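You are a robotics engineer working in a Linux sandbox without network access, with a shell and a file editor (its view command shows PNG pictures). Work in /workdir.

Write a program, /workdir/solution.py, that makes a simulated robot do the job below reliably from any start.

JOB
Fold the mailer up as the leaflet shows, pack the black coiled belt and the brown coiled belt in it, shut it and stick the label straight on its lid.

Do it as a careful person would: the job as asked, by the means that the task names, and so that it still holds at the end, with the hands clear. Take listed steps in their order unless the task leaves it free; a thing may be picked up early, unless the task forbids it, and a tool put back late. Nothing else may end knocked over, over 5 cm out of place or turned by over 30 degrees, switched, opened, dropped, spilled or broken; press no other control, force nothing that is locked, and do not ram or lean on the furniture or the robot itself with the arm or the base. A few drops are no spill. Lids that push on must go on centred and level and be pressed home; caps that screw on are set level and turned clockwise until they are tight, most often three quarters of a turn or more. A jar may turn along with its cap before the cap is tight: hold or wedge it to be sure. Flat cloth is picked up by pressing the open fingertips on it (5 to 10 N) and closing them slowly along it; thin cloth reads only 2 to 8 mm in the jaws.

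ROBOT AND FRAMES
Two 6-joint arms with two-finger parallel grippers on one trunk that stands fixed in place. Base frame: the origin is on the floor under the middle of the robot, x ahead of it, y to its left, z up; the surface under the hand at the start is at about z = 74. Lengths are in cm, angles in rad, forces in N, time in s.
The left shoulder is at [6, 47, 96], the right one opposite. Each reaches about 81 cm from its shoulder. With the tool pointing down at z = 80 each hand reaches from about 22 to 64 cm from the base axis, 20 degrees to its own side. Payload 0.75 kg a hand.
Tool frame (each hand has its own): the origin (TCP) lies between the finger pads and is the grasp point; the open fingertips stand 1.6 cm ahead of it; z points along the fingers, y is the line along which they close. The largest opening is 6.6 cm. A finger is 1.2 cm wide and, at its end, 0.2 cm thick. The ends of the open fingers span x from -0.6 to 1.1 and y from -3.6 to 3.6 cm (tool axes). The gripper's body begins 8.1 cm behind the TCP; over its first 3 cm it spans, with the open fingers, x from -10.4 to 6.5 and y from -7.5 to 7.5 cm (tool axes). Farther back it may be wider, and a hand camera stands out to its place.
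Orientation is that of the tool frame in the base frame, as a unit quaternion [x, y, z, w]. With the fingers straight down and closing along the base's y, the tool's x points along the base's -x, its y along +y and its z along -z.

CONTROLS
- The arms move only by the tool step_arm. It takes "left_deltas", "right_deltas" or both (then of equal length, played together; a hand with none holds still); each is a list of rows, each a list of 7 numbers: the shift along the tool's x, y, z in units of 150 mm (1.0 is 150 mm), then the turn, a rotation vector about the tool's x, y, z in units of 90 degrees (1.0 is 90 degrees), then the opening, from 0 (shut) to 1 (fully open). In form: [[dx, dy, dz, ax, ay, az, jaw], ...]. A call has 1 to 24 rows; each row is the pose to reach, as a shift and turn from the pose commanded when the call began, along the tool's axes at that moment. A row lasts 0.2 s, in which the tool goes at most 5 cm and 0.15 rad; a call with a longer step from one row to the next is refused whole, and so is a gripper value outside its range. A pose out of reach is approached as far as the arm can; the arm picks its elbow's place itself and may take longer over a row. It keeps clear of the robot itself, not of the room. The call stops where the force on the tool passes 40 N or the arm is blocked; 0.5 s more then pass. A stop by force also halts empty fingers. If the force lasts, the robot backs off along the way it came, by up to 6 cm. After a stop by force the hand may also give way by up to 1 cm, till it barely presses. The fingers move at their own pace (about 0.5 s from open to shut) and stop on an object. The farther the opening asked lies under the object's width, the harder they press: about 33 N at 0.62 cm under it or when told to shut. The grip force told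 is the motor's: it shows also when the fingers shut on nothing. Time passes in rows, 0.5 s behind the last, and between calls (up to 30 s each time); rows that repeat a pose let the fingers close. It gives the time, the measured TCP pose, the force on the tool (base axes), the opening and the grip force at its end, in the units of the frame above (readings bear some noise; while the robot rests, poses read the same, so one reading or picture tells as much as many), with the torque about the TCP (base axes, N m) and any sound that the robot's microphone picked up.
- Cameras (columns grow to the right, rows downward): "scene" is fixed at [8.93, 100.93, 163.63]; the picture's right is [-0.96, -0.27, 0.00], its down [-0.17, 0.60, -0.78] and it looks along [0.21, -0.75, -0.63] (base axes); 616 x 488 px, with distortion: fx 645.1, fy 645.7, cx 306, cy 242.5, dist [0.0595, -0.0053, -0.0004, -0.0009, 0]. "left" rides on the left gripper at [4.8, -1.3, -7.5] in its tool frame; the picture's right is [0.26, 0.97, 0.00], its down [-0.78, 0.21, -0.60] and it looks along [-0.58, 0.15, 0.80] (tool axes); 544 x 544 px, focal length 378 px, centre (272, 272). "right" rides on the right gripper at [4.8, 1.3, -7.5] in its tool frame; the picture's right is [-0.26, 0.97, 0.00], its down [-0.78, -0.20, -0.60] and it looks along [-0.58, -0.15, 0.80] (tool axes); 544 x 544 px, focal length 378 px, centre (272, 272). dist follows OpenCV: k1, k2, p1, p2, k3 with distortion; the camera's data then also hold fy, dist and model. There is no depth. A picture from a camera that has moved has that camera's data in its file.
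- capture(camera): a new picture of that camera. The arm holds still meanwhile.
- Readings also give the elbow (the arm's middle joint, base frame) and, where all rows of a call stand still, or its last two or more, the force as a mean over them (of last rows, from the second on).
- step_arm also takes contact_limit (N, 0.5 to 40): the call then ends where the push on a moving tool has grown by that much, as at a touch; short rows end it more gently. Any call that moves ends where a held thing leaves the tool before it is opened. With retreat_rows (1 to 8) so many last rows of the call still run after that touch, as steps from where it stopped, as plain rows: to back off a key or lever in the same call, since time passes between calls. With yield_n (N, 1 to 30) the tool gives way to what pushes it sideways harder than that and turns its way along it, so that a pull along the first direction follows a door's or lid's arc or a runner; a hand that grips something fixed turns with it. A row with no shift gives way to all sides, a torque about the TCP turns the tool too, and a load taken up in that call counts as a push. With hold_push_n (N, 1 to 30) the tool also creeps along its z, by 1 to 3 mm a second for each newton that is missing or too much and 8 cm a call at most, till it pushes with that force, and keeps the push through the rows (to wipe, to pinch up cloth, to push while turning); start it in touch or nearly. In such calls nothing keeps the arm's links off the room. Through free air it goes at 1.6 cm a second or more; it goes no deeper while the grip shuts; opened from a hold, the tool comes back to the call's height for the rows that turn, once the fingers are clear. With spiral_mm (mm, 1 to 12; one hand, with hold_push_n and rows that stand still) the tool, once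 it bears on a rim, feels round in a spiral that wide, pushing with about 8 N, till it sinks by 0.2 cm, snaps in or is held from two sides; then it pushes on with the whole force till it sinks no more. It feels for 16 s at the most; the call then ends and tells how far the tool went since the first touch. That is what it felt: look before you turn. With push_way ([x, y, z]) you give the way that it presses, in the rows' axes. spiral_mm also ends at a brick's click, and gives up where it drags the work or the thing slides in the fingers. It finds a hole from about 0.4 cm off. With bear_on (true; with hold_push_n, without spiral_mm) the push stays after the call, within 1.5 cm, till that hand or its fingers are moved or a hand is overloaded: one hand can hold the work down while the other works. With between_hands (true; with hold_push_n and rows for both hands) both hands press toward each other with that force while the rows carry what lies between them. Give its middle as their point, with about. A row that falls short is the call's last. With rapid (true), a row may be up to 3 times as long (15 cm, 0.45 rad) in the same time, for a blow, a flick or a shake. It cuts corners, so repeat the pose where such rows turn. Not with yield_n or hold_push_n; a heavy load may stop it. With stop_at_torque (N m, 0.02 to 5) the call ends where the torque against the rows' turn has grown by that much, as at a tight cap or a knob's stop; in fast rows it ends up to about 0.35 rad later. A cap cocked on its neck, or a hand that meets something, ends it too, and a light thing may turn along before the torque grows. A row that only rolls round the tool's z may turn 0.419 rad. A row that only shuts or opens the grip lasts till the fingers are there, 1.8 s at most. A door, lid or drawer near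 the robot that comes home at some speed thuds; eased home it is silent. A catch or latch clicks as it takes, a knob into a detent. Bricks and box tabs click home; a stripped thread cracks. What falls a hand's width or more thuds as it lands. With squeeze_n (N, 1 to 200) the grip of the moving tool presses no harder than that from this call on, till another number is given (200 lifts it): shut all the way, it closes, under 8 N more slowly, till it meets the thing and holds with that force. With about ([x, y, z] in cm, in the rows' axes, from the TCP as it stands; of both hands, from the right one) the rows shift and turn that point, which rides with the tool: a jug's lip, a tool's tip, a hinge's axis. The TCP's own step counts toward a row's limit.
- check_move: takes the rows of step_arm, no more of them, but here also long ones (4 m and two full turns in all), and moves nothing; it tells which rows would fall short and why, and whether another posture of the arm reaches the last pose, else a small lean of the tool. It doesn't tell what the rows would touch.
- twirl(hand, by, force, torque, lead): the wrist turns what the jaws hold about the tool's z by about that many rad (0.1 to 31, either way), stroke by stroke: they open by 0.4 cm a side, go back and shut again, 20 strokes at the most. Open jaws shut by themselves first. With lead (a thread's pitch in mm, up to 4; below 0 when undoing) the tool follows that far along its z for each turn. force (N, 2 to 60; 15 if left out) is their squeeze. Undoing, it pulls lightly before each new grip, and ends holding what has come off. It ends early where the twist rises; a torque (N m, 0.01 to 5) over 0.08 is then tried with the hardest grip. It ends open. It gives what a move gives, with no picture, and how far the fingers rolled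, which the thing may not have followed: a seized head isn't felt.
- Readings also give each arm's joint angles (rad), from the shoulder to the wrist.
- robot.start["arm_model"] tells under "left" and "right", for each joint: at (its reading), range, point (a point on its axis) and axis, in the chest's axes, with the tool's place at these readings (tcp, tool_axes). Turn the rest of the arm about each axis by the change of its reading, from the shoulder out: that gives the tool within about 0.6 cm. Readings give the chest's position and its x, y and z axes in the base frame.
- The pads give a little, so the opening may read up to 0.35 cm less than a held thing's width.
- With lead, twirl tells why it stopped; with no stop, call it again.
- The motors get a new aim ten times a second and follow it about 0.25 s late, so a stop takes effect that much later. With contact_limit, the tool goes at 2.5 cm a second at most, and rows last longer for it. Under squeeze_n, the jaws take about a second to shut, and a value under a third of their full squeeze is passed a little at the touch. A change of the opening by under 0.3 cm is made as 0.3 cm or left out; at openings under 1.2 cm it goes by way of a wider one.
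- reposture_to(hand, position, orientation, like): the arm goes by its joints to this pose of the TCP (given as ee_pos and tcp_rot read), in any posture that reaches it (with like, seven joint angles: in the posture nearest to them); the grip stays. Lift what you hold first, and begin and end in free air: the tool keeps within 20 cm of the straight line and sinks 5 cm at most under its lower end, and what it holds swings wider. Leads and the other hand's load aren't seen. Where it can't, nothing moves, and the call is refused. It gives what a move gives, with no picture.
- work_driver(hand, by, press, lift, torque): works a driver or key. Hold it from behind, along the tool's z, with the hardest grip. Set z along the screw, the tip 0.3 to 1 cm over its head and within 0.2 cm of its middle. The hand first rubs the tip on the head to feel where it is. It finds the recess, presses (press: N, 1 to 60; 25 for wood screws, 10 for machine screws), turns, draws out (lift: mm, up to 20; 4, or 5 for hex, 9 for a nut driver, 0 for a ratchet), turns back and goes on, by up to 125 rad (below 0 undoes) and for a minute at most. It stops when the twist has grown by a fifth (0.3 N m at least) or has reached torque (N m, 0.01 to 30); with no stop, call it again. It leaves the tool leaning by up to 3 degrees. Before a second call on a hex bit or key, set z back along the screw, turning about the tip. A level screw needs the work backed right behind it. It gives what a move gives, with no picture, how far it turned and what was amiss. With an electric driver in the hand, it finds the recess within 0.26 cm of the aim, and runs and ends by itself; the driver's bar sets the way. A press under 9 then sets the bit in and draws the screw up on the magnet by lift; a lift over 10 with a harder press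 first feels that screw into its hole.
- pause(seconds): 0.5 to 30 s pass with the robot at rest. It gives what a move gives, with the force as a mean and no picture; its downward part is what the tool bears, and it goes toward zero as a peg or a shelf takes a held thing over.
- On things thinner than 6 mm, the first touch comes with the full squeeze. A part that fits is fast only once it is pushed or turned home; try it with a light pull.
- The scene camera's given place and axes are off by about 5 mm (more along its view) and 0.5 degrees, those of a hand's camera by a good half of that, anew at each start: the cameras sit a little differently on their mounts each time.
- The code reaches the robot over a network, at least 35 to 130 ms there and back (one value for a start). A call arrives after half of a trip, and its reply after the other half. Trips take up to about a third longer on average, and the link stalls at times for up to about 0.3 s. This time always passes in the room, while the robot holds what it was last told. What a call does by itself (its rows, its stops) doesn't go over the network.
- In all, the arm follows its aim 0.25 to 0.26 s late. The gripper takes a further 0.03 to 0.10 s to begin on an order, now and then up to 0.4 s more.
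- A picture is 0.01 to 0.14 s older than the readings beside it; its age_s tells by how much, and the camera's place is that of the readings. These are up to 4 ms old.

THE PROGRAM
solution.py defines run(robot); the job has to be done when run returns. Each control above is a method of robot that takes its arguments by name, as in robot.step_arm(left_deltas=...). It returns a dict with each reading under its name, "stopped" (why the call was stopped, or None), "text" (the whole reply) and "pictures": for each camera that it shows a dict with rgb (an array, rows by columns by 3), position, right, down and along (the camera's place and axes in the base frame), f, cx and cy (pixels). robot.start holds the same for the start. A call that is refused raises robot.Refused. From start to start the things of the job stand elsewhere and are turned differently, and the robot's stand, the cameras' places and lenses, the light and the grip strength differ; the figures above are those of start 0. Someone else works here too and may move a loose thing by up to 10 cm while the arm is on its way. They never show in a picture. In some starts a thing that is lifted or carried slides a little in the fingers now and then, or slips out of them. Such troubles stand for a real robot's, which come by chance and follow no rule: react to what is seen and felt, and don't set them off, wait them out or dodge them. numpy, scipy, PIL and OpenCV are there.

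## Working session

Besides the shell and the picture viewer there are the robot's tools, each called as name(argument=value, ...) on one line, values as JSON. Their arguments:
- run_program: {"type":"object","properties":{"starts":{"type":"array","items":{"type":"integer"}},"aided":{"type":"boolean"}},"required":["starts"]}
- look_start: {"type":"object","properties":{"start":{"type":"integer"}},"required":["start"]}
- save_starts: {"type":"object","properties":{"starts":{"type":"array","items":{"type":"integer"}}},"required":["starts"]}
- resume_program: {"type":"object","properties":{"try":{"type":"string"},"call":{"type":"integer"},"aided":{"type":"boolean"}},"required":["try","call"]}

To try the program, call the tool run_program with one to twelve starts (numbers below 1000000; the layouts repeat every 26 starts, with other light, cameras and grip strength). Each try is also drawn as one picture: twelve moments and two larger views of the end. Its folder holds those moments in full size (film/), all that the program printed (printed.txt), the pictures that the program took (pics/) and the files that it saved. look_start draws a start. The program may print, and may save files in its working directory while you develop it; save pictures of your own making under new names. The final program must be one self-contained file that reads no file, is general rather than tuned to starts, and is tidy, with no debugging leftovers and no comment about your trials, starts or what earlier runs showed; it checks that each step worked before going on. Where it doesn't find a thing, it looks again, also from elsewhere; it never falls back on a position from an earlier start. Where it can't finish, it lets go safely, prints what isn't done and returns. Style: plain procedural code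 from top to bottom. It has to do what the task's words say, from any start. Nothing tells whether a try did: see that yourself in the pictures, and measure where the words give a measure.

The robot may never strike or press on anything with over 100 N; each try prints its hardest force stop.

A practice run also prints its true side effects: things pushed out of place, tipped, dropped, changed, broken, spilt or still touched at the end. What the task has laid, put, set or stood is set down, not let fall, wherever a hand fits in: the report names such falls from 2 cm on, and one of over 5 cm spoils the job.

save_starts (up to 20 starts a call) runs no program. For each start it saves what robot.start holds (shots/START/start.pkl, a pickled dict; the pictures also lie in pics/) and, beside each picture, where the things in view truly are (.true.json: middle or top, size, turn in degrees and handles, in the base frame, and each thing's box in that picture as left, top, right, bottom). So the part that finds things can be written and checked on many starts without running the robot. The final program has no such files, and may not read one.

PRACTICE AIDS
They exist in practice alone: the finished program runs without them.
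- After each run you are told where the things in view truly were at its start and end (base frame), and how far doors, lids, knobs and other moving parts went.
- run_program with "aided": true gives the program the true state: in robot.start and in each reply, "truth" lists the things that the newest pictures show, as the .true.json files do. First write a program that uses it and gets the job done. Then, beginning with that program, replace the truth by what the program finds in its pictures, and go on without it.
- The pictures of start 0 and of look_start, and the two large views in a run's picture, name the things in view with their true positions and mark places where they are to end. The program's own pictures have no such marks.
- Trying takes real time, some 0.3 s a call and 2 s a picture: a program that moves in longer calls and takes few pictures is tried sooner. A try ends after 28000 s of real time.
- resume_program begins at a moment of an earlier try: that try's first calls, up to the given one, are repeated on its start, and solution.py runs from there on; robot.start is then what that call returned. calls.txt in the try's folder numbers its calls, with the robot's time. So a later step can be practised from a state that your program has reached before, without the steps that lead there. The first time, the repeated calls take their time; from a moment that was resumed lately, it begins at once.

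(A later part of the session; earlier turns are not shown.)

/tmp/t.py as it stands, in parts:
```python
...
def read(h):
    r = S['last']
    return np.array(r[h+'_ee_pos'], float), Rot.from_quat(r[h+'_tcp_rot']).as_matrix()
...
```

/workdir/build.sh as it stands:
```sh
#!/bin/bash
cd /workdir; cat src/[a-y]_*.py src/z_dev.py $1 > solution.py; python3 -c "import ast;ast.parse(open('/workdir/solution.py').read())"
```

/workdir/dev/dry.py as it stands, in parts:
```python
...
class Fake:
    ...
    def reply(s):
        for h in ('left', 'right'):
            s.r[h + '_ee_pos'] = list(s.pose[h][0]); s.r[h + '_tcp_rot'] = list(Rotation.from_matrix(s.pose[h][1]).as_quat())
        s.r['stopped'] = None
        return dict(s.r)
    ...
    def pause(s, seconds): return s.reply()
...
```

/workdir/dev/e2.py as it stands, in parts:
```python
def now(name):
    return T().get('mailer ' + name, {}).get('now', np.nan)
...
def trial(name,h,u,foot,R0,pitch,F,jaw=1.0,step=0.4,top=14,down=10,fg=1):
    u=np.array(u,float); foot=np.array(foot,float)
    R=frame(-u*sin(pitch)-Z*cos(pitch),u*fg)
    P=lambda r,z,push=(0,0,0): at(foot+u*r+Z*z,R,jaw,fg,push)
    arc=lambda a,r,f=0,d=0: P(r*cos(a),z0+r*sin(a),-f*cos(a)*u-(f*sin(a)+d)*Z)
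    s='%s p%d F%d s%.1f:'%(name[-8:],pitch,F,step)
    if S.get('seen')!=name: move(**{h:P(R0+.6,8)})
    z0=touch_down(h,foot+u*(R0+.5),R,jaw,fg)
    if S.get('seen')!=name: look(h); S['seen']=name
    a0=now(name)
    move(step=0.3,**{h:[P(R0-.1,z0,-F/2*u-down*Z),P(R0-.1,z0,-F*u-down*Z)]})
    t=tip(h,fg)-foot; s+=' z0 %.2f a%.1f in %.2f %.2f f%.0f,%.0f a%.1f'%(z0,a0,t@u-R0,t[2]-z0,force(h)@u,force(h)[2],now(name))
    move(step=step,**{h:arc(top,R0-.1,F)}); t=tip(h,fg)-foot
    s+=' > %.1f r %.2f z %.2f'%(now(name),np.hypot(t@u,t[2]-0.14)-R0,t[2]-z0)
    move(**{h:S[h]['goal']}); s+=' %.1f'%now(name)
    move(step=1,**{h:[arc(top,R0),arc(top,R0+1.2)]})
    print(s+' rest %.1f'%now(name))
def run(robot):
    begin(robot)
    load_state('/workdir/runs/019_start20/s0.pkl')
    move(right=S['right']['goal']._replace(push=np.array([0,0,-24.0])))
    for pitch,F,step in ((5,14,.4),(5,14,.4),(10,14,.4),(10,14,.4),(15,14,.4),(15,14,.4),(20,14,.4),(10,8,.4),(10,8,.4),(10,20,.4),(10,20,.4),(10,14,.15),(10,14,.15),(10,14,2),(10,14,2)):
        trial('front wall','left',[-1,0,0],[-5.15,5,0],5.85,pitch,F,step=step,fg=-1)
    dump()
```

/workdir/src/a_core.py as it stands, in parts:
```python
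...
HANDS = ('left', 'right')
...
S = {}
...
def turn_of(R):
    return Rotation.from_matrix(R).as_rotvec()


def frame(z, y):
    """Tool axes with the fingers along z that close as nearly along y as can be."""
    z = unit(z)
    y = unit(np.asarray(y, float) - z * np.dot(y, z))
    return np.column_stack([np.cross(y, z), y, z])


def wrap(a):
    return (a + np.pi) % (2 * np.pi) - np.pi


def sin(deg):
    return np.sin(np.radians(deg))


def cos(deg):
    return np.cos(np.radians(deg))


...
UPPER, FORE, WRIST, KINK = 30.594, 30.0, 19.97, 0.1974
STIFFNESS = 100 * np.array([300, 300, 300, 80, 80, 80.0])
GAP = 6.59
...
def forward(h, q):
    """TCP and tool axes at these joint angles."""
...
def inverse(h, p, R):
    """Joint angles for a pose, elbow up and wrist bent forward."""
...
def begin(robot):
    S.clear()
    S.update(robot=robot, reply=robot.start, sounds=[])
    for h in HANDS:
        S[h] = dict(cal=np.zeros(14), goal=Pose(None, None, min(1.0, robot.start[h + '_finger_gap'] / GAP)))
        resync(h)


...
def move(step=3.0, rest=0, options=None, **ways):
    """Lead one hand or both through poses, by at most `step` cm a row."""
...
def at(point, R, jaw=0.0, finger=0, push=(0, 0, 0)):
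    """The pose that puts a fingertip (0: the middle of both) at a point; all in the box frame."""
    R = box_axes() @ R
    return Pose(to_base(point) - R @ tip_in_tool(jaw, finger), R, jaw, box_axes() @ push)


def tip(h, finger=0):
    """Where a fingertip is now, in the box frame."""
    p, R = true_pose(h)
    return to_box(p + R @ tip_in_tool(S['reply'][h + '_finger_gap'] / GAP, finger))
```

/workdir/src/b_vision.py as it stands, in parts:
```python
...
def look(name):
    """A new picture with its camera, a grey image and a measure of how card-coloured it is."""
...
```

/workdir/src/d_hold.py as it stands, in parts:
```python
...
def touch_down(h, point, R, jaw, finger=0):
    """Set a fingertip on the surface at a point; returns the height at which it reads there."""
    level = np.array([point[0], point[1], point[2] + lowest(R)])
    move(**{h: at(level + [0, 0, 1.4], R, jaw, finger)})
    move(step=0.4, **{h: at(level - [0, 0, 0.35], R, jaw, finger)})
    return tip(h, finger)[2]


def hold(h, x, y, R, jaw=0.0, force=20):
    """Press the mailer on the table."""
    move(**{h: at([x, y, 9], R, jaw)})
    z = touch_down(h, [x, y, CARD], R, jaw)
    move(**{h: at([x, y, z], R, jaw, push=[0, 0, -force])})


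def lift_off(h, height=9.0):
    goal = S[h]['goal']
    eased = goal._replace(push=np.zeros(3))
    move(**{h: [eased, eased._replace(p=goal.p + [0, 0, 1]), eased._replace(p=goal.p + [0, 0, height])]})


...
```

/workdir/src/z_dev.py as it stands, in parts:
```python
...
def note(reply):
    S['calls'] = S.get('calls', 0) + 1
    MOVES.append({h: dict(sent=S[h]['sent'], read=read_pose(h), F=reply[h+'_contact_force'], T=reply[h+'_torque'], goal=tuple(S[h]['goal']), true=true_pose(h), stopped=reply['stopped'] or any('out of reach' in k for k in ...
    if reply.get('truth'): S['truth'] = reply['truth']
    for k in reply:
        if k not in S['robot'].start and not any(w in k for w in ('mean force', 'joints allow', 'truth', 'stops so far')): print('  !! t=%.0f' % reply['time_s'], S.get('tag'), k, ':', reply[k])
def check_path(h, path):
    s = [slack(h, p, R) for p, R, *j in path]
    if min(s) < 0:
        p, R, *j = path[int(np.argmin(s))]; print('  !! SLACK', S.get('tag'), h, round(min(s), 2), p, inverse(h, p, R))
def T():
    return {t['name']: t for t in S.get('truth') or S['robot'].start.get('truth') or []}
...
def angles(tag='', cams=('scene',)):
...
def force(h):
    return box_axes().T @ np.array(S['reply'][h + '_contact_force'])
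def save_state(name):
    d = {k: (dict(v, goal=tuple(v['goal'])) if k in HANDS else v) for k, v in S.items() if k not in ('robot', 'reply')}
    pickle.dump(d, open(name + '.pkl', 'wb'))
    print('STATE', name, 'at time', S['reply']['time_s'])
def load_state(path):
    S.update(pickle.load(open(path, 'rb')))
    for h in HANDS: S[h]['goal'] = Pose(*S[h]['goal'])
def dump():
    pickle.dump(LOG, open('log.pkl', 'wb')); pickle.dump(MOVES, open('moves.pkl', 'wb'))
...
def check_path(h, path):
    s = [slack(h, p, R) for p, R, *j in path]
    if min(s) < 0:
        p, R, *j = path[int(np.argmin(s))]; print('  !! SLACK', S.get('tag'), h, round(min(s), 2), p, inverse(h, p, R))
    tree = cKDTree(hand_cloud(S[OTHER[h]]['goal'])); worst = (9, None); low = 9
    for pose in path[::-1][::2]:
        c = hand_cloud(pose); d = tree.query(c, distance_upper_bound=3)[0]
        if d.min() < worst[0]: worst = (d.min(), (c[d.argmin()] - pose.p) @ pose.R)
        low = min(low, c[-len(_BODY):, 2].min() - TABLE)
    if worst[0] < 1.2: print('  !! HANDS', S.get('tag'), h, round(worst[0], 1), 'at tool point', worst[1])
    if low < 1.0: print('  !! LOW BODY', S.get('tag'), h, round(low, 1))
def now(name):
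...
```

```bash
cd /workdir && python3 - <<'EOF'
s=open('dev/e2.py').read()
s=s[:s.index('def run')]+'''def run(robot):
    begin(robot)
    load_state('/workdir/runs/019_start20/s0.pkl')
    lift_off('right',4)
    hold('right',4.0,2.2,frame([0.1,0.9,-1],[0,1,0]),force=24)
    for pitch,F,step in ((5,14,.4),(5,14,.4),(10,14,.4),(15,14,.4),(5,20,.4),(5,20,.4),(10,20,.4),(15,20,.4),(5,20,2),(5,20,.15),(5,26,.4),(10,26,.4)):
        trial('front wall','left',[-1,0,0],[-5.15,2.3,0],5.85,pitch,F,step=step,fg=-1)
    dump()
'''
s=s.replace("s+=' %.1f'%now(name)","s+=' %.1f r %.2f'%(now(name),np.hypot((tip(h,fg)-foot)@u,tip(h,fg)[2]-0.14)-R0)")
open('dev/e2.py','w').write(s)
EOF
./build.sh dev/e2.py; python3 dev/dry.py runs/019_start20/s0.pkl
```

```text
  !! HANDS None left 0.9 at tool point [-2.6   5.89 -4.49]
  !! HANDS None left 0.6 at tool point [-2.8   6.09 -5.8 ]
  !! HANDS None left 0.5 at tool point [-2.8   4.98 -5.  ]
  !! HANDS None left 0.7 at tool point [-2.8   6.09 -5.  ]
  !! HANDS None left 0.8 at tool point [-2.6   5.38 -4.49]
  !! HANDS None left 1.0 at tool point [-2.6   5.89 -4.49]
  !! HANDS None left 1.2 at tool point [-2.4   5.7  -3.98]
dry: calls 78 pics 1 time 108
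```

resume_program(try="019_start20", call=47, aided=true)

```text
start 20: the program ran to its end; ended at 193 s after 79 calls; force stops 0; side effects: pk box is still touched; picture: runs/031_start20/film.png
truly, at the start (base frame, cm): mailer middle [33.8, 1.6, 74.1], turned -84.0 degrees; coiled belt middle [61.7, 25.5, 74.9], turned -159.0 degrees; mailer inside top [34.2, 1.7, 74.3], turned -84.0 degrees; coiled belt middle [31.9, 36.9, 74.9], turned 130.0 degrees; label middle [37.5, -29.2, 81.5], turned -101.0 degrees; mailer left inner wall middle [32.0, 19.8, 74.1], turned to -0.0 degrees (shut 90.0, open 0.0); mailer left wall top middle [32.3, 16.6, 74.1], turned to -0.0 degrees (shut 90.0, open 0.0); mailer left back ear middle [40.7, 13.1, 74.1], turned to 0.0 degrees (shut 90.0, open 0.0); mailer left outer wall middle [32.6, 13.4, 74.1], turned to -0.0 degrees (shut 90.0, open 0.0); coiled belt middle [48.4, 30.8, 74.9], turned -130.0 degrees; mailer left lid wing middle [48.8, 13.0, 74.1], turned to 0.0 degrees (shut 90.0, open 0.0); mailer right front ear middle [26.9, -9.9, 74.1], turned to -0.0 degrees (shut 90.0, open 0.0); mailer left front ear middle [24.8, 11.5, 74.1], turned to -0.0 degrees (shut 90.0, open 0.0); mailer right outer wall middle [35.0, -10.1, 74.1], turned to -0.0 degrees (shut 90.0, open 0.0); mailer right wall top middle [35.3, -13.4, 74.1], turned to -0.0 degrees (shut 90.0, open 0.0); mailer front wall middle [25.8, 0.8, 74.1], turned to 0.0 degrees (shut 90.0, open 0.0)
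truly, at the end (base frame, cm): mailer middle [41.2, 2.6, 74.1], turned -84.0 degrees; coiled belt middle [61.7, 25.5, 74.9], turned -159.0 degrees; mailer inside top [41.6, 2.6, 74.3], turned -84.0 degrees; coiled belt middle [31.9, 36.9, 74.9], turned 130.0 degrees; label middle [37.5, -29.2, 81.5], turned -101.0 degrees; mailer back wall middle [49.3, 3.4, 74.2], turned to 0.0 degrees (shut 90.0, open 0.0); mailer front wall middle [33.2, 1.7, 74.2], turned to 0.0 degrees (shut 90.0, open 0.0); mailer left front ear middle [32.2, 12.4, 74.2], turned to 0.0 degrees (shut 90.0, open 0.0); mailer left back ear middle [48.0, 14.1, 74.2], turned to 0.1 degrees (shut 90.0, open 0.0); mailer left outer wall middle [40.0, 14.3, 74.2], turned to 0.1 degrees (shut 90.0, open 0.0); mailer right back ear middle [50.3, -7.3, 74.2], turned to 0.1 degrees (shut 90.0, open 0.0); mailer lid middle [57.2, 4.3, 74.2], turned to -0.0 degrees (shut 90.0, open 0.0); mailer right outer wall middle [42.5, -9.2, 74.2], turned to 0.1 degrees (shut 90.0, open 0.0); mailer right front ear middle [34.5, -9.0, 74.2], turned to 0.1 degrees (shut 90.0, open 0.0); mailer left wall top middle [39.6, 17.6, 74.2], turned to 0.0 degrees (shut 90.0, open 0.0); mailer left lid wing middle [56.1, 14.1, 74.2], turned to 0.0 degrees (shut 90.0, open 0.0)
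truly, parts that move: mailer left inner wall turns from 90 (shut) to 0 (open) degrees: -0 at the start, -0 to -0 on the way, -0 at the end; mailer left wall top turns from 90 (shut) to 0 (open) degrees: -0 at the start, -0 to -0 on the way, 0 at the end; mailer left back ear turns from 90 (shut) to 0 (open) degrees: 0 at the start, 0 to 0.1 on the way, 0.1 at the end; mailer left outer wall turns from 90 (shut) to 0 (open) degrees: -0 at the start, -0 to 0.1 on the way, 0.1 at the end; mailer left lid wing turns from 90 (shut) to 0 (open) degrees: 0 at the start, 0 to 0 on the way, 0 at the end; mailer right front ear turns from 90 (shut) to 0 (open) degrees: -0 at the start, -0 to 0.1 on the way, 0.1 at the end; mailer left front ear turns from 90 (shut) to 0 (open) degrees: -0 at the start, -0 to -0 on the way, 0 at the end; mailer right outer wall turns from 90 (shut) to 0 (open) degrees: -0 at the start, -0 to 0.1 on the way, 0.1 at the end
 HANDS None left 1.1 at tool point [-2.4   5.7  -3.98]
  !! HANDS None left 0.7 at tool point [-2.8   6.09 -5.  ]
  !! HANDS None left 0.6 at tool point [-2.8   6.09 -5.  ]
  !! HANDS None left 0.8 at tool point [-2.6   5.9  -4.49]
  !! HANDS None left 1.0 at tool point [-2.4   5.69 -3.98]
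  !! HANDS None left 1.0 at tool point [-2.4   5.69 -3.98]
ont wall p10 F20 s0.4: z0 0.07 a0.1 in -0.31 0.04 f9,0 a0.1 > 7.7 r -0.27 z 0.78 8.0 r -0.27 rest 0.1
  !! HANDS None left 1.0 at tool point [-2.6   5.89 -4.49]
  !! HANDS None left 1.1 at tool point [-2.4   5.7  -3.98]
ont wall p15 F20 s0.4: z0 0.12 a0.1 in -0.36 0.05 f8,1 a0.0 > 0.4 r -2.35 z 1.38 0.4 r -2.31 rest 0.4
  !! HANDS None left 0.7 at tool point [-2.6   5.9  -4.49]
  !! HANDS None left 0.6 at tool point [-2.8   5.53 -5.  ]
  !! HANDS None left 0.5 at tool point [-2.8   5.16 -5.8 ]
  !! HANDS None left 0.7 at tool point [-2.8   4.98 -5.  ]
  !! HANDS None left 0.7 at tool point [-2.8   4.98 -5.  ]
  !! HANDS None left 0.7 at tool point [-2.8   6.09 -5.  ]
ont wall p5 F20 s2.0: z0 0.06 a0.4 in -0.49 0.03 f6,0 a0.2 > 9.1 r -0.47 z 0.92 9.6 r -0.45 rest 0.1
  !! HANDS None left 0.7 at tool point [-2.6   5.9  -4.49]
  !! HANDS None left 0.6 at tool point [-2.8   5.53 -5.  ]
  !! HANDS None left 0.5 at tool point [-2.8   5.16 -5.8 ]
  !! HANDS None left 0.5 at tool point [-2.8   6.09 -5.  ]
  !! HANDS None left 0.7 at tool point [-2.6   5.89 -4.49]
  !! HANDS None left 0.7 at tool point [-2.6   5.89 -4.49]
ont wall p5 F20 s0.1: z0 0.08 a0.1 in -0.64 0.02 f7,-1 a-0.0 > 7.9 r -0.58 z 0.83 9.0 r -0.60 rest -0.0
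  !! HANDS None left 0.7 at tool point [-2.6   5.9  -4.49]
  !! HANDS None left 0.6 at tool point [-2.8   5.53 -5.  ]
  !! HANDS None left 0.5 at tool point [-2.8   5.16 -5.8 ]
  !! HANDS None left 0.6 at tool point [-2.8   5.16 -5.  ]
  !! HANDS None left 0.7 at tool point [-2.6   5.89 -4.49]
  !! HANDS None left 0.7 at tool point [-2.6   5.89 -4.49]
ont wall p5 F26 s0.4: z0 0.07 a-0.0 in -0.75 0.03 f10,-2 a0.1 > 6.4 r -0.71 z 0.69 6.9 r -0.72 rest 0.1
  !! HANDS None left 1.1 at tool point [-2.4   5.7  -3.98]
  !! HANDS None left 0.7 at tool point [-2.8   6.09 -5.  ]
  !! HANDS None left 0.5 at tool point [-2.8   6.09 -5.  ]
  !! HANDS None left 0.8 at tool point [-2.6   5.9  -4.49]
  !! HANDS None left 1.0 at tool point [-2.4   5.69 -3.98]
  !! HANDS None left 1.0 at tool point [-2.4   5.69 -3.98]
ont wall p10 F26 s0.4: z0 0.10 a0.1 in -0.97 0.05 f7,-2 a0.1 > 8.8 r -0.90 z 0.94 9.1 r -0.92 rest 0.0
```

```bash
cd /workdir && grep -v '!!' runs/031_start20/printed.txt
```

```text
ont wall p5 F14 s0.4: z0 0.07 a0.0 in -0.05 0.03 f9,3 a0.0 > 7.3 r -0.04 z 0.76 7.7 r -0.04 rest 0.0
ont wall p5 F14 s0.4: z0 0.07 a0.0 in -0.08 0.02 f9,2 a0.0 > 7.0 r -0.04 z 0.72 7.5 r -0.04 rest 0.0
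ont wall p10 F14 s0.4: z0 0.09 a0.0 in -0.09 0.02 f8,2 a0.0 > 8.8 r -0.03 z 0.90 9.0 r -0.03 rest -0.0
ont wall p15 F14 s0.4: z0 0.12 a-0.0 in -0.08 0.00 f8,3 a-0.0 > 7.9 r -0.04 z 0.82 8.5 r -0.06 rest -0.0
ont wall p5 F20 s0.4: z0 0.08 a-0.0 in -0.23 0.01 f9,-2 a0.0 > 8.0 r -0.19 z 0.82 8.4 r -0.19 rest 0.3
ont wall p5 F20 s0.4: z0 0.08 a0.3 in -0.27 0.02 f9,-0 a0.3 > 7.6 r -0.21 z 0.74 8.1 r -0.21 rest 0.1
ont wall p10 F20 s0.4: z0 0.07 a0.1 in -0.31 0.04 f9,0 a0.1 > 7.7 r -0.27 z 0.78 8.0 r -0.27 rest 0.1
ont wall p15 F20 s0.4: z0 0.12 a0.1 in -0.36 0.05 f8,1 a0.0 > 0.4 r -2.35 z 1.38 0.4 r -2.31 rest 0.4
ont wall p5 F20 s2.0: z0 0.06 a0.4 in -0.49 0.03 f6,0 a0.2 > 9.1 r -0.47 z 0.92 9.6 r -0.45 rest 0.1
ont wall p5 F20 s0.1: z0 0.08 a0.1 in -0.64 0.02 f7,-1 a-0.0 > 7.9 r -0.58 z 0.83 9.0 r -0.60 rest -0.0
ont wall p5 F26 s0.4: z0 0.07 a-0.0 in -0.75 0.03 f10,-2 a0.1 > 6.4 r -0.71 z 0.69 6.9 r -0.72 rest 0.1
ont wall p10 F26 s0.4: z0 0.10 a0.1 in -0.97 0.05 f7,-2 a0.1 > 8.8 r -0.90 z 0.94 9.1 r -0.92 rest 0.0
```

```bash
cd /workdir && python3 - <<'EOF'
s=open('src/z_dev.py').read()
s=s.replace("""    if worst[0] < 1.2: print('  !! HANDS', S.get('tag'), h, round(worst[0], 1), 'at tool point', worst[1])
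    if low < 1.0: print('  !! LOW BODY', S.get('tag'), h, round(low, 1))""","""    if worst[0] < 0.9: warn('HANDS', h, round(worst[0], 1), 'at tool point', worst[1])
    if low < 0.8: warn('LOW', h, round(low, 1))""")
s=s.replace("print('  !! SLACK', S.get('tag'), h, round(min(s), 2), p, inverse(h, p, R))","warn('SLACK', h, round(min(s), 2), p, inverse(h, p, R))")
s=s.replace("print('  !! t=%.0f' % reply['time_s'], S.get('tag'), k, ':', reply[k])","warn(k[:14], str(reply[k])[:22], k[14:], str(reply[k])[22:150], 't=%.0f' % reply['time_s'])")
s+='''WARNED = set()
def warn(kind, who, *rest):
    if (kind, who, S.get('tag')) not in WARNED: print('  !!', kind, S.get('tag'), who, *rest)
    WARNED.add((kind, who, S.get('tag')))
def now(name):
    return T().get('mailer ' + name, {}).get('now', np.nan)
Z = np.array([0, 0, 1.])
'''
open('src/z_dev.py','w').write(s)
EOF
cat > dev/e2.py <<'EOF'
def pry(name,h,u,foot,R0,fg,top=48,pitch=5,F=14,down=10):
    u=np.array(u,float); foot=np.array(foot,float); jaw=1.0
    R=frame(-u*sin(pitch)-Z*cos(pitch),u*fg)
    P=lambda r,z,push=(0,0,0): at(foot+u*r+Z*z,R,jaw,fg,push)
    arc=lambda a,r,f=0,d=0: P(r*cos(a),z0+r*sin(a),-f*cos(a)*u-(f*sin(a)+d)*Z)
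    move(**{h:P(R0+.6,8)})
    z0=touch_down(h,foot+u*(R0+.6),R,jaw,fg); look(h)
    move(step=0.3,**{h:[P(R0-.1,z0,-F/2*u-down*Z),P(R0-.1,z0,-F*u-down*Z)]})
    t=tip(h,fg)-foot; print(name,'z0 %.2f in %.2f %.2f f%.0f a%.1f'%(z0,t@u-R0,t[2]-z0,force(h)@u,now(name)))
    for a in np.linspace(0,top,5)[1:]:
        move(step=0.4,**{h:arc(a,R0-.1,F*(1-a/120))}); t=tip(h,fg)-foot
        print(a,'> %.1f r %.2f'%(now(name),np.hypot(t@u,t[2]-0.14)-R0),force(h))
    move(step=1,**{h:[arc(a,R0+.2),arc(a,R0+1.2),P(R0+1,4)]}); print('rest',now(name)); look(h)
    return P
def run(robot):
    begin(robot)
    load_state('/workdir/runs/019_start20/s0.pkl')
    lift_off('right',4)
    hold('right',4.5,1.0,frame([0.1,0.9,-1],[0,1,0]),force=24)
    name,h,R0='front wall','left',5.85
    P=pry(name,h,[-1,0,0],[-5.15,2.3,0],R0,-1)
    lift_off('right',3); hold('right',3,-9.5,frame([0.1,0.6,-1],[0,1,0]),force=15)
    a0=now(name)
    E=lambda a,d=2.0: P(R0*cos(a)+0.14,0.14+R0*sin(a)-d)
    for top in (60,80,95,105,115):
        move(step=1,left=[P(R0*cos(a0)+1,max(0.6,R0*sin(a0)-2))]+[E(a,min(2,R0*sin(a)-0.5)) if a<=90 else P(4.2*cos(a)+0.14,0.14+4.2*sin(a)) for a in np.linspace(a0,top,8)])
        a1=now(name); f=force(h); t=tip(h,-1)
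        move(step=1,left=P(R0*cos(top-35)+1,3.5)); a0=now(name)
        S['reply']=robot.pause(seconds=5); note(S['reply'])
        print(top,'at',a1,f,'tip',t,'rest',a0,now(name))
    angles()
    save_state('s1')
    dump()
EOF
./build.sh dev/e2.py; python3 dev/dry.py runs/019_start20/s0.pkl
```

```text
  !! HANDS None left 0.8 at tool point [-2.6  7.6 -7.4]
dry: calls 29 pics 3 time 57
```

resume_program(try="019_start20", call=47, aided=true)

```text
start 20: the program ran to its end; ended at 167 s after 37 calls; force stops 0; side effects: pk box right side is still touched; picture: runs/032_start20/film.png
truly, at the start (base frame, cm): mailer middle [33.8, 1.6, 74.1], turned -84.0 degrees; coiled belt middle [61.7, 25.5, 74.9], turned -159.0 degrees; mailer inside top [34.2, 1.7, 74.3], turned -84.0 degrees; coiled belt middle [31.9, 36.9, 74.9], turned 130.0 degrees; label middle [37.5, -29.2, 81.5], turned -101.0 degrees; mailer left inner wall middle [32.0, 19.8, 74.1], turned to -0.0 degrees (shut 90.0, open 0.0); mailer left wall top middle [32.3, 16.6, 74.1], turned to -0.0 degrees (shut 90.0, open 0.0); mailer left back ear middle [40.7, 13.1, 74.1], turned to 0.0 degrees (shut 90.0, open 0.0); mailer left outer wall middle [32.6, 13.4, 74.1], turned to -0.0 degrees (shut 90.0, open 0.0); coiled belt middle [48.4, 30.8, 74.9], turned -130.0 degrees; mailer left lid wing middle [48.8, 13.0, 74.1], turned to 0.0 degrees (shut 90.0, open 0.0); mailer right front ear middle [26.9, -9.9, 74.1], turned to -0.0 degrees (shut 90.0, open 0.0); mailer left front ear middle [24.8, 11.5, 74.1], turned to -0.0 degrees (shut 90.0, open 0.0); mailer right outer wall middle [35.0, -10.1, 74.1], turned to -0.0 degrees (shut 90.0, open 0.0); mailer right wall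 top middle [35.3, -13.4, 74.1], turned to -0.0 degrees (shut 90.0, open 0.0); mailer front wall middle [25.8, 0.8, 74.1], turned to 0.0 degrees (shut 90.0, open 0.0)
truly, at the end (base frame, cm): mailer middle [40.1, 2.8, 74.2], turned -86.0 degrees; coiled belt middle [61.7, 25.5, 74.9], turned -159.0 degrees; coiled belt middle [31.9, 36.9, 74.9], turned 130.0 degrees; label middle [37.5, -29.2, 81.5], turned -101.0 degrees; mailer right outer wall middle [41.0, -9.0, 74.1], turned to 0.0 degrees (shut 90.0, open 0.0); mailer right back ear middle [48.8, -7.3, 74.2], turned to 0.0 degrees (shut 90.0, open 0.0); mailer right wall top middle [41.2, -12.2, 74.1], turned to 0.0 degrees (shut 90.0, open 0.0); mailer front wall middle [32.0, 2.2, 74.2], turned to 0.0 degrees (shut 90.0, open 0.0); mailer right inner wall middle [41.5, -15.4, 74.2], turned to -0.0 degrees (shut 90.0, open 0.0); mailer left front ear middle [31.3, 12.9, 74.2], turned to 0.0 degrees (shut 90.0, open 0.0); mailer right front ear middle [33.0, -8.5, 74.2], turned to 0.0 degrees (shut 90.0, open 0.0); mailer left outer wall middle [39.2, 14.6, 74.2], turned to 0.0 degrees (shut 90.0, open 0.0); mailer back wall middle [48.2, 3.4, 74.2], turned to 0.0 degrees (shut 90.0, open 0.0); mailer right lid wing middle [56.9, -5.8, 74.2], turned to 0.0 degrees (shut 90.0, open 0.0); mailer left back ear middle [47.2, 14.1, 74.2], turned to 0.0 degrees (shut 90.0, open 0.0); mailer lid middle [56.1, 4.0, 74.2], turned to -0.0 degrees (shut 90.0, open 0.0)
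truly, parts that move: mailer left inner wall turns from 90 (shut) to 0 (open) degrees: -0 at the start, -0 to -0 on the way, -0 at the end; mailer left wall top turns from 90 (shut) to 0 (open) degrees: -0 at the start, -0 to -0 on the way, 0 at the end; mailer left back ear turns from 90 (shut) to 0 (open) degrees: 0 at the start, 0 to 0 on the way, 0 at the end; mailer left outer wall turns from 90 (shut) to 0 (open) degrees: -0 at the start, -0 to -0 on the way, 0 at the end; mailer left lid wing turns from 90 (shut) to 0 (open) degrees: 0 at the start, 0 to 0 on the way, 0 at the end; mailer right front ear turns from 90 (shut) to 0 (open) degrees: -0 at the start, -0 to -0 on the way, 0 at the end; mailer left front ear turns from 90 (shut) to 0 (open) degrees: -0 at the start, -0 to -0 on the way, 0 at the end; mailer right outer wall turns from 90 (shut) to 0 (open) degrees: -0 at the start, -0 to -0 on the way, 0 at the end
front wall z0 0.07 in -0.05 0.02 f9 a-0.0
12.0 > 6.8 r -0.04 [-2.92 -6.22 -6.3 ]
24.0 > -0.0 r -1.53 [ 0.31  0.08 -4.2 ]
  !! HANDS None left 0.6 at tool point [-2.6  7.6 -7.4]
36.0 > -0.0 r -1.12 [-0.06  0.61 -2.8 ]
48.0 > -0.0 r -0.91 [ 0.47 -0.43 -4.1 ]
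rest -0.0
60 at 0.0 [-1.86  3.63 -1.4 ] tip [-8.08  2.58  3.03] rest 0.0 0.0
80 at 0.0 [-3.91  5.97  1.1 ] tip [-6.07  2.54  4.02] rest 0.0 0.0
95 at 0.0 [-3.86  6.77  0.1 ] tip [-4.61  2.32  4.36] rest 0.0 0.0
105 at 0.0 [-4.84  7.04  1.1 ] tip [-4.08  2.4   4.27] rest 0.0 0.0
115 at 0.0 [-4.8   7.64  1.4 ] tip [-3.42  2.29  4.07] rest 0.0 0.0
 t=167 (-0.3 -0.0 0.2 y0 t0) 
STATE s1 at time 166.9
```

```bash
cd /workdir && cat > dev/kfit4.py <<'EOF'
import pickle,numpy as np,sys
np.set_printoptions(precision=2,suppress=True,linewidth=170)
exec(open('/workdir/src/a_core.py').read())
def jac(h,q):
    p0,R0=forward(h,q); J=[]
    for d in 1e-5*np.eye(6):
        p,R=forward(h,q+d); J.append(np.r_[(p-p0)/100,turn_of(R@R0.T)]/1e-5)
    return np.array(J)
D=[];Tq=[]
for r in ('028','030','031','032','025'):
    for m in pickle.load(open('/workdir/runs/%s_start20/moves.pkl'%r,'rb')):
        for h in HANDS:
            e=m[h]
            if e['stopped']: continue
            qs,qr=inverse(h,*e['sent']),inverse(h,*e['read'])
            D.append(wrap(qs-qr)); Tq.append(-jac(h,qr)@np.r_[e['F'],e['T']])
D=np.array(D);Tq=np.array(Tq)
for j in range(6):
    A=np.c_[D[:,j],np.ones(len(D))]; c=np.linalg.lstsq(A,Tq[:,j],rcond=None)[0]
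    print(j,c,'res',np.std(A@c-Tq[:,j]).round(3),'range dq',np.percentile(D[:,j],[2,98])*1000,'tau',np.percentile(Tq[:,j],[2,98]))
M=pickle.load(open('/workdir/runs/032_start20/moves.pkl','rb'))
for m in M[5:12]:
    e=m['left'];h='left'; qs,qr=inverse(h,*e['sent']),inverse(h,*e['read']); J=jac(h,qr)
    print('dq',wrap(qs-qr)*1000,'tau',-J@np.r_[e['F'],e['T']],'way',e['way'],'want',J[:,:3]@e['goal'][3])
print(J[:,:3].T)
EOF
python3 dev/kfit4.py
```

```text
0 [64.24  0.13] res 0.412 range dq [-20.43  34.55] tau [-1.25  2.56]
1 [170.92   1.94] res 5.549 range dq [-32.97  68.33] tau [-3.12 18.88]
2 [235.15  -0.2 ] res 2.913 range dq [-11.83  39.83] tau [-2.75 11.96]
3 [53.49  0.22] res 0.549 range dq [-42.65   9.38] tau [-2.5   1.11]
4 [86.45  0.34] res 0.835 range dq [-17.74  19.8 ] tau [-2.13  2.51]
5 [ 4.25 -0.02] res 0.064 range dq [-21.45  23.72] tau [-0.18  0.16]
dq [-3.1   4.24 -9.74 -3.87  2.6   5.42] tau [-0.22 -0.34 -2.08  0.07 -1.33  0.02] way [-1.  1. -1.  1.  1.  1.] want [0. 0. 0. 0. 0. 0.]
dq [-4.42  3.17 15.49 -8.52 -8.77 -0.09] tau [ 0.05  0.87  0.83 -0.03  0.2  -0.02] way [-1.  1.  1.  1. -1. -1.] want [0. 0. 0. 0. 0. 0.]
dq [ -3.98  13.98   6.22  -9.87 -10.58   3.99] tau [-0.48  4.69  1.58 -0.01 -0.76 -0.01] way [-1.    1.    0.95  1.   -1.   -1.  ] want [0. 0. 0. 0. 0. 0.]
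dq [ 32.07  -4.48  -2.7    8.36 -19.01 -11.62] tau [ 3.01  1.05 -1.7   1.26 -1.69 -0.08] way [ 1.   -0.48 -1.    1.   -1.    1.  ] want [ 6.17  3.78  0.23  1.87 -0.92  0.  ]
dq [ 32.39 -34.03  -5.81   0.88  -5.62   3.88] tau [ 2.78 -2.48 -0.13  0.94  0.79 -0.04] way [ 0.89 -1.   -1.   -1.    1.    1.  ] want [ 5.44  0.28 -1.29  1.8  -0.82  0.  ]
dq [ -2.57 -24.36  -3.81  -9.62   0.14   6.03] tau [-0.17 -2.   -0.95  0.12  0.1   0.04] way [ 1. -1. -1. -1.  1.  1.] want [ 4.45  1.44 -0.53  1.44 -0.75  0.  ]
dq [  0.42 -17.47 -11.84 -10.89   7.19   5.12] tau [-0.12 -1.34 -0.76  0.02  0.04  0.01] way [ 1. -1. -1. -1.  1.  1.] want [ 3.45  2.28  0.19  1.08 -0.59  0.  ]
[[ 0.42 -0.09 -0.19  0.15 -0.09  0.  ]
 [ 0.29  0.15  0.3   0.07  0.18  0.  ]
 [ 0.   -0.5  -0.26  0.02 -0.    0.  ]]
```

```bash
cd /workdir && sed -i 's/np.array(\[300, 300, 300, 80, 80, 80.0\])/np.array([95, 300, 300, 70, 80, 80.0])/' src/a_core.py && cat > dev/e2.py <<'EOF'
def trial(name,h,u,foot,R0,pitch,F,jaw=1.0,step=0.4,top=22,down=10,fg=1):
    u=np.array(u,float); foot=np.array(foot,float)
    R=frame(-u*sin(pitch)-Z*cos(pitch),u*fg)
    P=lambda r,z,push=(0,0,0): at(foot+u*r+Z*z,R,jaw,fg,push)
    arc=lambda a,r,f=0,d=0: P(r*cos(a),z0+r*sin(a),-f*cos(a)*u-(f*sin(a)+d)*Z)
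    s='%s p%d F%d s%.1f:'%(name[-8:],pitch,F,step)
    if S.get('seen')!=name: move(**{h:P(R0+.6,8)})
    z0=touch_down(h,foot+u*(R0+.5),R,jaw,fg)
    if S.get('seen')!=name: look(h); S['seen']=name
    a0=now(name)
    move(step=0.3,**{h:[P(R0-.1,z0,-F/2*u-down*Z),P(R0-.1,z0,-F*u-down*Z)]})
    t=tip(h,fg)-foot; s+=' a%.1f in %.2f %.2f f%.0f,%.0f a%.1f'%(a0,t@u-R0,t[2]-z0,force(h)@u,force(h)[2],now(name))
    R0=t@u; foot[0]+=0
    for a in (top/2,top):
        move(step=step,**{h:arc(a,R0-.1,F)}); t=tip(h,fg)-foot
        s+=' > %.1f r %.2f z %.1f f%.0f,%.0f'%(now(name),np.hypot(t@u,t[2]-0.14)-R0,np.degrees(np.arcsin((t[2]-z0)/5.85)),force(h)@u,force(h)[2])
    move(step=1,**{h:[arc(top,R0),arc(top,R0+1.2)]})
    print(s+' rest %.1f'%now(name)); return R0
def run(robot):
    begin(robot)
    load_state('/workdir/runs/019_start20/s0.pkl')
    lift_off('right',4)
    hold('right',4.5,1.0,frame([0.1,0.9,-1],[0,1,0]),force=28)
    R0=5.85
    for pitch,F,step in ((5,7,.4),(5,7,.4),(5,10,.4),(5,10,.4),(10,10,.4),(5,14,.4),(5,14,.4),(10,14,.4),(5,14,2),(5,18,.4),(10,18,.4)):
        R0=trial('front wall','left',[-1,0,0],[-5.15,2.3,0],R0,pitch,F,step=step,fg=-1)
    dump()
EOF
./build.sh dev/e2.py; python3 dev/dry.py runs/019_start20/s0.pkl
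```

```text
  !! HANDS None left 0.1 at tool point [-2.6   7.6  -9.33]
  !! SLACK None left -0.01 [48.71  5.38 73.39] [-0.79  1.16  0.72  0.07  1.21  0.69]
  !! LOW None left 0.4
dry: calls 72 pics 1 time 118solution.py:625: RuntimeWarning: invalid value encountered in arcsin
  s+=' > %.1f r %.2f z %.1f f%.0f,%.0f'%(now(name),np.hypot(t@u,t[2]-0.14)-R0,np.degrees(np.arcsin((t[2]-z0)/5.85)),force(h)@u,force(h)[2])
```

resume_program(try="019_start20", call=47, aided=true)

```text
start 20: the program ran to its end; ended at 182 s after 73 calls; force stops 0; side effects: pk box is still touched; picture: runs/033_start20/film.png
truly, at the start (base frame, cm): mailer middle [33.8, 1.6, 74.1], turned -84.0 degrees; coiled belt middle [61.7, 25.5, 74.9], turned -159.0 degrees; mailer inside top [34.2, 1.7, 74.3], turned -84.0 degrees; coiled belt middle [31.9, 36.9, 74.9], turned 130.0 degrees; label middle [37.5, -29.2, 81.5], turned -101.0 degrees; mailer left inner wall middle [32.0, 19.8, 74.1], turned to -0.0 degrees (shut 90.0, open 0.0); mailer left wall top middle [32.3, 16.6, 74.1], turned to -0.0 degrees (shut 90.0, open 0.0); mailer left back ear middle [40.7, 13.1, 74.1], turned to 0.0 degrees (shut 90.0, open 0.0); mailer left outer wall middle [32.6, 13.4, 74.1], turned to -0.0 degrees (shut 90.0, open 0.0); coiled belt middle [48.4, 30.8, 74.9], turned -130.0 degrees; mailer left lid wing middle [48.8, 13.0, 74.1], turned to 0.0 degrees (shut 90.0, open 0.0); mailer right front ear middle [26.9, -9.9, 74.1], turned to -0.0 degrees (shut 90.0, open 0.0); mailer left front ear middle [24.8, 11.5, 74.1], turned to -0.0 degrees (shut 90.0, open 0.0); mailer right outer wall middle [35.0, -10.1, 74.1], turned to -0.0 degrees (shut 90.0, open 0.0); mailer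 right wall top middle [35.3, -13.4, 74.1], turned to -0.0 degrees (shut 90.0, open 0.0); mailer front wall middle [25.8, 0.8, 74.1], turned to 0.0 degrees (shut 90.0, open 0.0)
truly, at the end (base frame, cm): mailer middle [41.2, 2.7, 74.1], turned -88.0 degrees; coiled belt middle [61.7, 25.5, 74.9], turned -159.0 degrees; mailer inside top [41.6, 2.7, 74.3], turned -88.0 degrees; coiled belt middle [31.9, 36.9, 74.9], turned 130.0 degrees; label middle [37.5, -29.2, 81.5], turned -101.0 degrees; mailer back wall middle [49.3, 3.1, 74.2], turned to 0.0 degrees (shut 90.0, open 0.0); mailer front wall middle [33.2, 2.4, 74.2], turned to 0.0 degrees (shut 90.0, open 0.0); mailer right back ear middle [49.6, -7.7, 74.2], turned to 0.1 degrees (shut 90.0, open 0.0); mailer left back ear middle [48.7, 13.8, 74.2], turned to 0.1 degrees (shut 90.0, open 0.0); mailer lid middle [57.3, 3.4, 74.2], turned to -0.0 degrees (shut 90.0, open 0.0); mailer right outer wall middle [41.7, -9.1, 74.2], turned to 0.1 degrees (shut 90.0, open 0.0); mailer left outer wall middle [40.7, 14.5, 74.2], turned to 0.2 degrees (shut 90.0, open 0.0); mailer right front ear middle [33.7, -8.3, 74.2], turned to 0.1 degrees (shut 90.0, open 0.0); mailer right lid wing middle [57.7, -6.4, 74.2], turned to 0.0 degrees (shut 90.0, open 0.0); mailer right wall top middle [41.9, -12.3, 74.2], turned to -0.1 degrees (shut 90.0, open 0.0); mailer left lid wing middle [56.8, 13.3, 74.2], turned to 0.0 degrees (shut 90.0, open 0.0)
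truly, parts that move: mailer left inner wall turns from 90 (shut) to 0 (open) degrees: -0 at the start, -0 to -0 on the way, -0 at the end; mailer left wall top turns from 90 (shut) to 0 (open) degrees: -0 at the start, -0 to 0.1 on the way, 0.1 at the end; mailer left back ear turns from 90 (shut) to 0 (open) degrees: 0 at the start, 0 to 0.1 on the way, 0.1 at the end; mailer left outer wall turns from 90 (shut) to 0 (open) degrees: -0 at the start, -0 to 0.2 on the way, 0.2 at the end; mailer left lid wing turns from 90 (shut) to 0 (open) degrees: 0 at the start, 0 to 0 on the way, 0 at the end; mailer right front ear turns from 90 (shut) to 0 (open) degrees: -0 at the start, -0 to 0.1 on the way, 0.1 at the end; mailer left front ear turns from 90 (shut) to 0 (open) degrees: -0 at the start, -0 to -0 on the way, 0 at the end; mailer right outer wall turns from 90 (shut) to 0 (open) degrees: -0 at the start, -0 to 0.1 on the way, 0.1 at the end
ont wall p5 F7 s0.4: a0.0 in -0.03 0.03 f9,13 a-0.0 > 5.9 r 0.03 z 5.8 f6,-6 > 0.1 r -2.06 z 20.4 f0,-4 rest 0.1
ont wall p5 F7 s0.4: a0.1 in 0.04 0.05 f7,12 a0.1 > 6.1 r -0.03 z 6.5 f6,-6 > 0.0 r -2.14 z 20.6 f-1,-4 rest 0.0
ont wall p5 F10 s0.4: a0.0 in -0.04 0.00 f10,7 a-0.0 > 6.4 r 0.01 z 6.3 f10,-6 > 12.5 r 0.03 z 12.5 f7,-6 rest -0.0
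ont wall p5 F10 s0.4: a-0.0 in -0.01 0.03 f13,6 a-0.0 > 6.3 r 0.02 z 6.3 f9,-5 > 0.8 r -0.08 z 15.1 f3,-5 rest 0.0
ont wall p10 F10 s0.4: a0.0 in -0.02 0.01 f11,7 a-0.0 > 6.4 r 0.02 z 6.2 f9,-6 > 0.1 r -0.36 z 16.8 f2,-5 rest 0.1
ont wall p5 F14 s0.4: a0.1 in 0.00 0.00 f14,4 a0.1 > 5.4 r 0.03 z 5.3 f11,-6 > 11.4 r 0.03 z 11.3 f12,-6 rest 0.1
ont wall p5 F14 s0.4: a0.1 in -0.01 0.04 f13,8 a0.0 > 5.6 r 0.03 z 5.7 f11,-5 > 12.8 r 0.01 z 12.8 f10,-5 rest 0.2
ont wall p10 F14 s0.4: a0.2 in -0.02 0.05 f14,4 a0.2 > 3.9 r 0.02 z 3.8 f12,-6 > 12.9 r 0.02 z 13.0 f11,-5 rest 0.1
ont wall p5 F14 s2.0: a0.1 in 0.01 0.02 f13,6 a0.1 > 4.1 r -0.02 z 3.9 f12,-6 > 12.0 r 0.02 z 12.2 f11,-6 rest 0.1
  !! HANDS None left 0.7 at tool point [-2.6  7.6 -7.4]
ont wall p5 F18 s0.4: a0.1 in -0.83 0.05 f12,1 a0.0 > 5.9 r -0.18 z 6.5 f16,-3 > 7.3 r -0.19 z 7.7 f12,-6 rest -0.0
ont wall p10 F18 s0.4: a-0.0 in -0.25 0.02 f17,0 a0.0 > 2.2 r 0.02 z 2.5 f15,-5 > 8.1 r 0.01 z 8.3 f13,-5 rest 0.0
```

```bash
cd /workdir && cat > dev/e2.py <<'EOF'
def pry(name,h,u,foot,R0,fg,top=56,pitch=5,F=14,down=10):
    u=np.array(u,float); foot=np.array(foot,float); jaw=1.0
    R=frame(-u*sin(pitch)-Z*cos(pitch),u*fg)
    P=lambda r,z,push=(0,0,0): at(foot+u*r+Z*z,R,jaw,fg,push)
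    arc=lambda a,r,f=0,d=0: P(r*cos(a),z0+r*sin(a),-f*cos(a)*u-(f*sin(a)+d)*Z)
    move(**{h:P(R0+.6,8)})
    z0=touch_down(h,foot+u*(R0+.6),R,jaw,fg); look(h)
    move(step=0.3,**{h:[P(R0-.1,z0,-F/2*u-down*Z),P(R0-.1,z0,-F*u-down*Z)]})
    t=tip(h,fg)-foot; print(name,'z0 %.2f in %.2f %.2f f%.0f a%.1f'%(z0,t@u-R0,t[2]-z0,force(h)@u,now(name)))
    for a in np.linspace(0,top,8)[1:]:
        move(step=0.5,**{h:arc(a,R0-.1,F,-3)}); t=tip(h,fg)-foot
        print(a,'> %.1f r %.2f z %.1f'%(now(name),np.hypot(t@u,t[2]-0.14)-R0,np.degrees(np.arctan2(t[2]-z0,t@u))),force(h))
    move(step=1,**{h:[arc(a,R0+.2),arc(a,R0+1.2),P(R0+1,4)]}); print('rest',now(name)); look(h)
    return P
def run(robot):
    begin(robot)
    load_state('/workdir/runs/019_start20/s0.pkl')
    lift_off('right',4)
    hold('right',4.0,0.0,frame([0.1,1,-1],[0,1,0]),force=28)
    name,h,R0='front wall','left',5.85
    P=pry(name,h,[-1,0,0],[-5.15,2.3,0],R0,-1)
    a0=now(name)
    if a0<5: return
    lift_off('right',3); hold('right',3,-9.5,frame([0.1,0.6,-1],[0,1,0]),force=15)
    E=lambda a,d=2.0: P(R0*cos(a)+0.14,0.14+R0*sin(a)-d)
    for top in (60,80,95,105,115):
        move(step=1,left=[P(R0*cos(a0)+1,max(0.6,R0*sin(a0)-2))]+[E(a,min(2,R0*sin(a)-0.5)) if a<=90 else P(4.2*cos(a)+0.14,0.14+4.2*sin(a)) for a in np.linspace(a0,top,8)])
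        a1=now(name); f=force(h); t=tip(h,-1)
        move(step=1,left=P(R0*cos(top-35)+1,3.5)); a0=now(name)
        S['reply']=robot.pause(seconds=5); note(S['reply'])
        print(top,'at',a1,f,'tip',t,'rest',a0,now(name))
    angles()
    save_state('s1')
    dump()
EOF
./build.sh dev/e2.py; python3 dev/dry.py runs/019_start20/s0.pkl
```

```text
  !! HANDS None left 0.9 at tool point [-2.8   6.09 -5.8 ]
dry: calls 17 pics 2 time 24
```

resume_program(try="019_start20", call=47, aided=true)

```text
start 20: the program ran to its end; ended at 106 s after 19 calls; force stops 0; side effects: pk box is still touched; picture: runs/034_start20/film.png
truly, at the start (base frame, cm): mailer middle [33.8, 1.6, 74.1], turned -84.0 degrees; coiled belt middle [61.7, 25.5, 74.9], turned -159.0 degrees; mailer inside top [34.2, 1.7, 74.3], turned -84.0 degrees; coiled belt middle [31.9, 36.9, 74.9], turned 130.0 degrees; label middle [37.5, -29.2, 81.5], turned -101.0 degrees; mailer left inner wall middle [32.0, 19.8, 74.1], turned to -0.0 degrees (shut 90.0, open 0.0); mailer left wall top middle [32.3, 16.6, 74.1], turned to -0.0 degrees (shut 90.0, open 0.0); mailer left back ear middle [40.7, 13.1, 74.1], turned to 0.0 degrees (shut 90.0, open 0.0); mailer left outer wall middle [32.6, 13.4, 74.1], turned to -0.0 degrees (shut 90.0, open 0.0); coiled belt middle [48.4, 30.8, 74.9], turned -130.0 degrees; mailer left lid wing middle [48.8, 13.0, 74.1], turned to 0.0 degrees (shut 90.0, open 0.0); mailer right front ear middle [26.9, -9.9, 74.1], turned to -0.0 degrees (shut 90.0, open 0.0); mailer left front ear middle [24.8, 11.5, 74.1], turned to -0.0 degrees (shut 90.0, open 0.0); mailer right outer wall middle [35.0, -10.1, 74.1], turned to -0.0 degrees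 (shut 90.0, open 0.0); mailer right wall top middle [35.3, -13.4, 74.1], turned to -0.0 degrees (shut 90.0, open 0.0); mailer front wall middle [25.8, 0.8, 74.1], turned to 0.0 degrees (shut 90.0, open 0.0)
truly, at the end (base frame, cm): mailer middle [40.4, 3.0, 74.1], turned -86.0 degrees; coiled belt middle [61.7, 25.5, 74.9], turned -159.0 degrees; mailer inside top [40.8, 3.0, 74.3], turned -86.0 degrees; coiled belt middle [31.9, 36.9, 74.9], turned 130.0 degrees; label middle [37.5, -29.2, 81.5], turned -101.0 degrees; mailer back wall middle [48.5, 3.6, 74.2], turned to 0.0 degrees (shut 90.0, open 0.0); mailer front wall middle [32.3, 2.4, 74.4], turned to 4.0 degrees (shut 90.0, open 0.0); mailer right back ear middle [49.1, -7.2, 74.2], turned to 0.0 degrees (shut 90.0, open 0.0); mailer right outer wall middle [41.2, -8.8, 74.2], turned to 0.0 degrees (shut 90.0, open 0.0); mailer lid middle [56.4, 4.1, 74.2], turned to -0.0 degrees (shut 90.0, open 0.0); mailer left back ear middle [47.5, 14.3, 74.2], turned to 0.0 degrees (shut 90.0, open 0.0); mailer left outer wall middle [39.5, 14.7, 74.2], turned to 0.1 degrees (shut 90.0, open 0.0); mailer right front ear middle [33.2, -8.3, 74.3], turned to 0.0 degrees (shut 90.0, open 0.0); mailer right wall top middle [41.5, -12.1, 74.2], turned to -0.0 degrees (shut 90.0, open 0.0); mailer right lid wing middle [57.1, -5.7, 74.2], turned to 0.0 degrees (shut 90.0, open 0.0); mailer left lid wing middle [55.7, 14.0, 74.2], turned to 0.0 degrees (shut 90.0, open 0.0)
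truly, parts that move: mailer left inner wall turns from 90 (shut) to 0 (open) degrees: -0 at the start, -0 to -0 on the way, -0 at the end; mailer left wall top turns from 90 (shut) to 0 (open) degrees: -0 at the start, -0 to -0 on the way, 0 at the end; mailer left back ear turns from 90 (shut) to 0 (open) degrees: 0 at the start, 0 to 0 on the way, 0 at the end; mailer left outer wall turns from 90 (shut) to 0 (open) degrees: -0 at the start, -0 to 0.1 on the way, 0.1 at the end; mailer left lid wing turns from 90 (shut) to 0 (open) degrees: 0 at the start, 0 to 0 on the way, 0 at the end; mailer right front ear turns from 90 (shut) to 0 (open) degrees: -0 at the start, -0 to -0 on the way, 0 at the end; mailer left front ear turns from 90 (shut) to 0 (open) degrees: -0 at the start, -0 to -0 on the way, 0 at the end; mailer right outer wall turns from 90 (shut) to 0 (open) degrees: -0 at the start, -0 to -0 on the way, 0 at the end
front wall z0 0.08 in -0.16 0.03 f14 a0.0
8.0 > 6.5 r -0.14 z 6.6 [-8.85 -4.92 -6.1 ]
16.0 > 12.8 r -0.20 z 13.8 [-9.91 -2.74 -5.8 ]
24.0 > 18.9 r -0.19 z 19.9 [-9.55 -1.97 -6.1 ]
32.0 > 4.0 r -2.65 z 66.1 [ 1.19 -0.18 -3.9 ]
40.0 > 4.0 r -2.15 z 65.4 [-0.71 -0.15 -3.5 ]
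  !! HANDS None left 0.8 at tool point [-2.8   6.09 -5.  ]
48.0 > 4.0 r -1.77 z 69.9 [-0.86  2.06 -2.3 ]
56.0 > 4.0 r -1.59 z 72.0 [-4.31  6.    0.2 ]
rest 4.0
```

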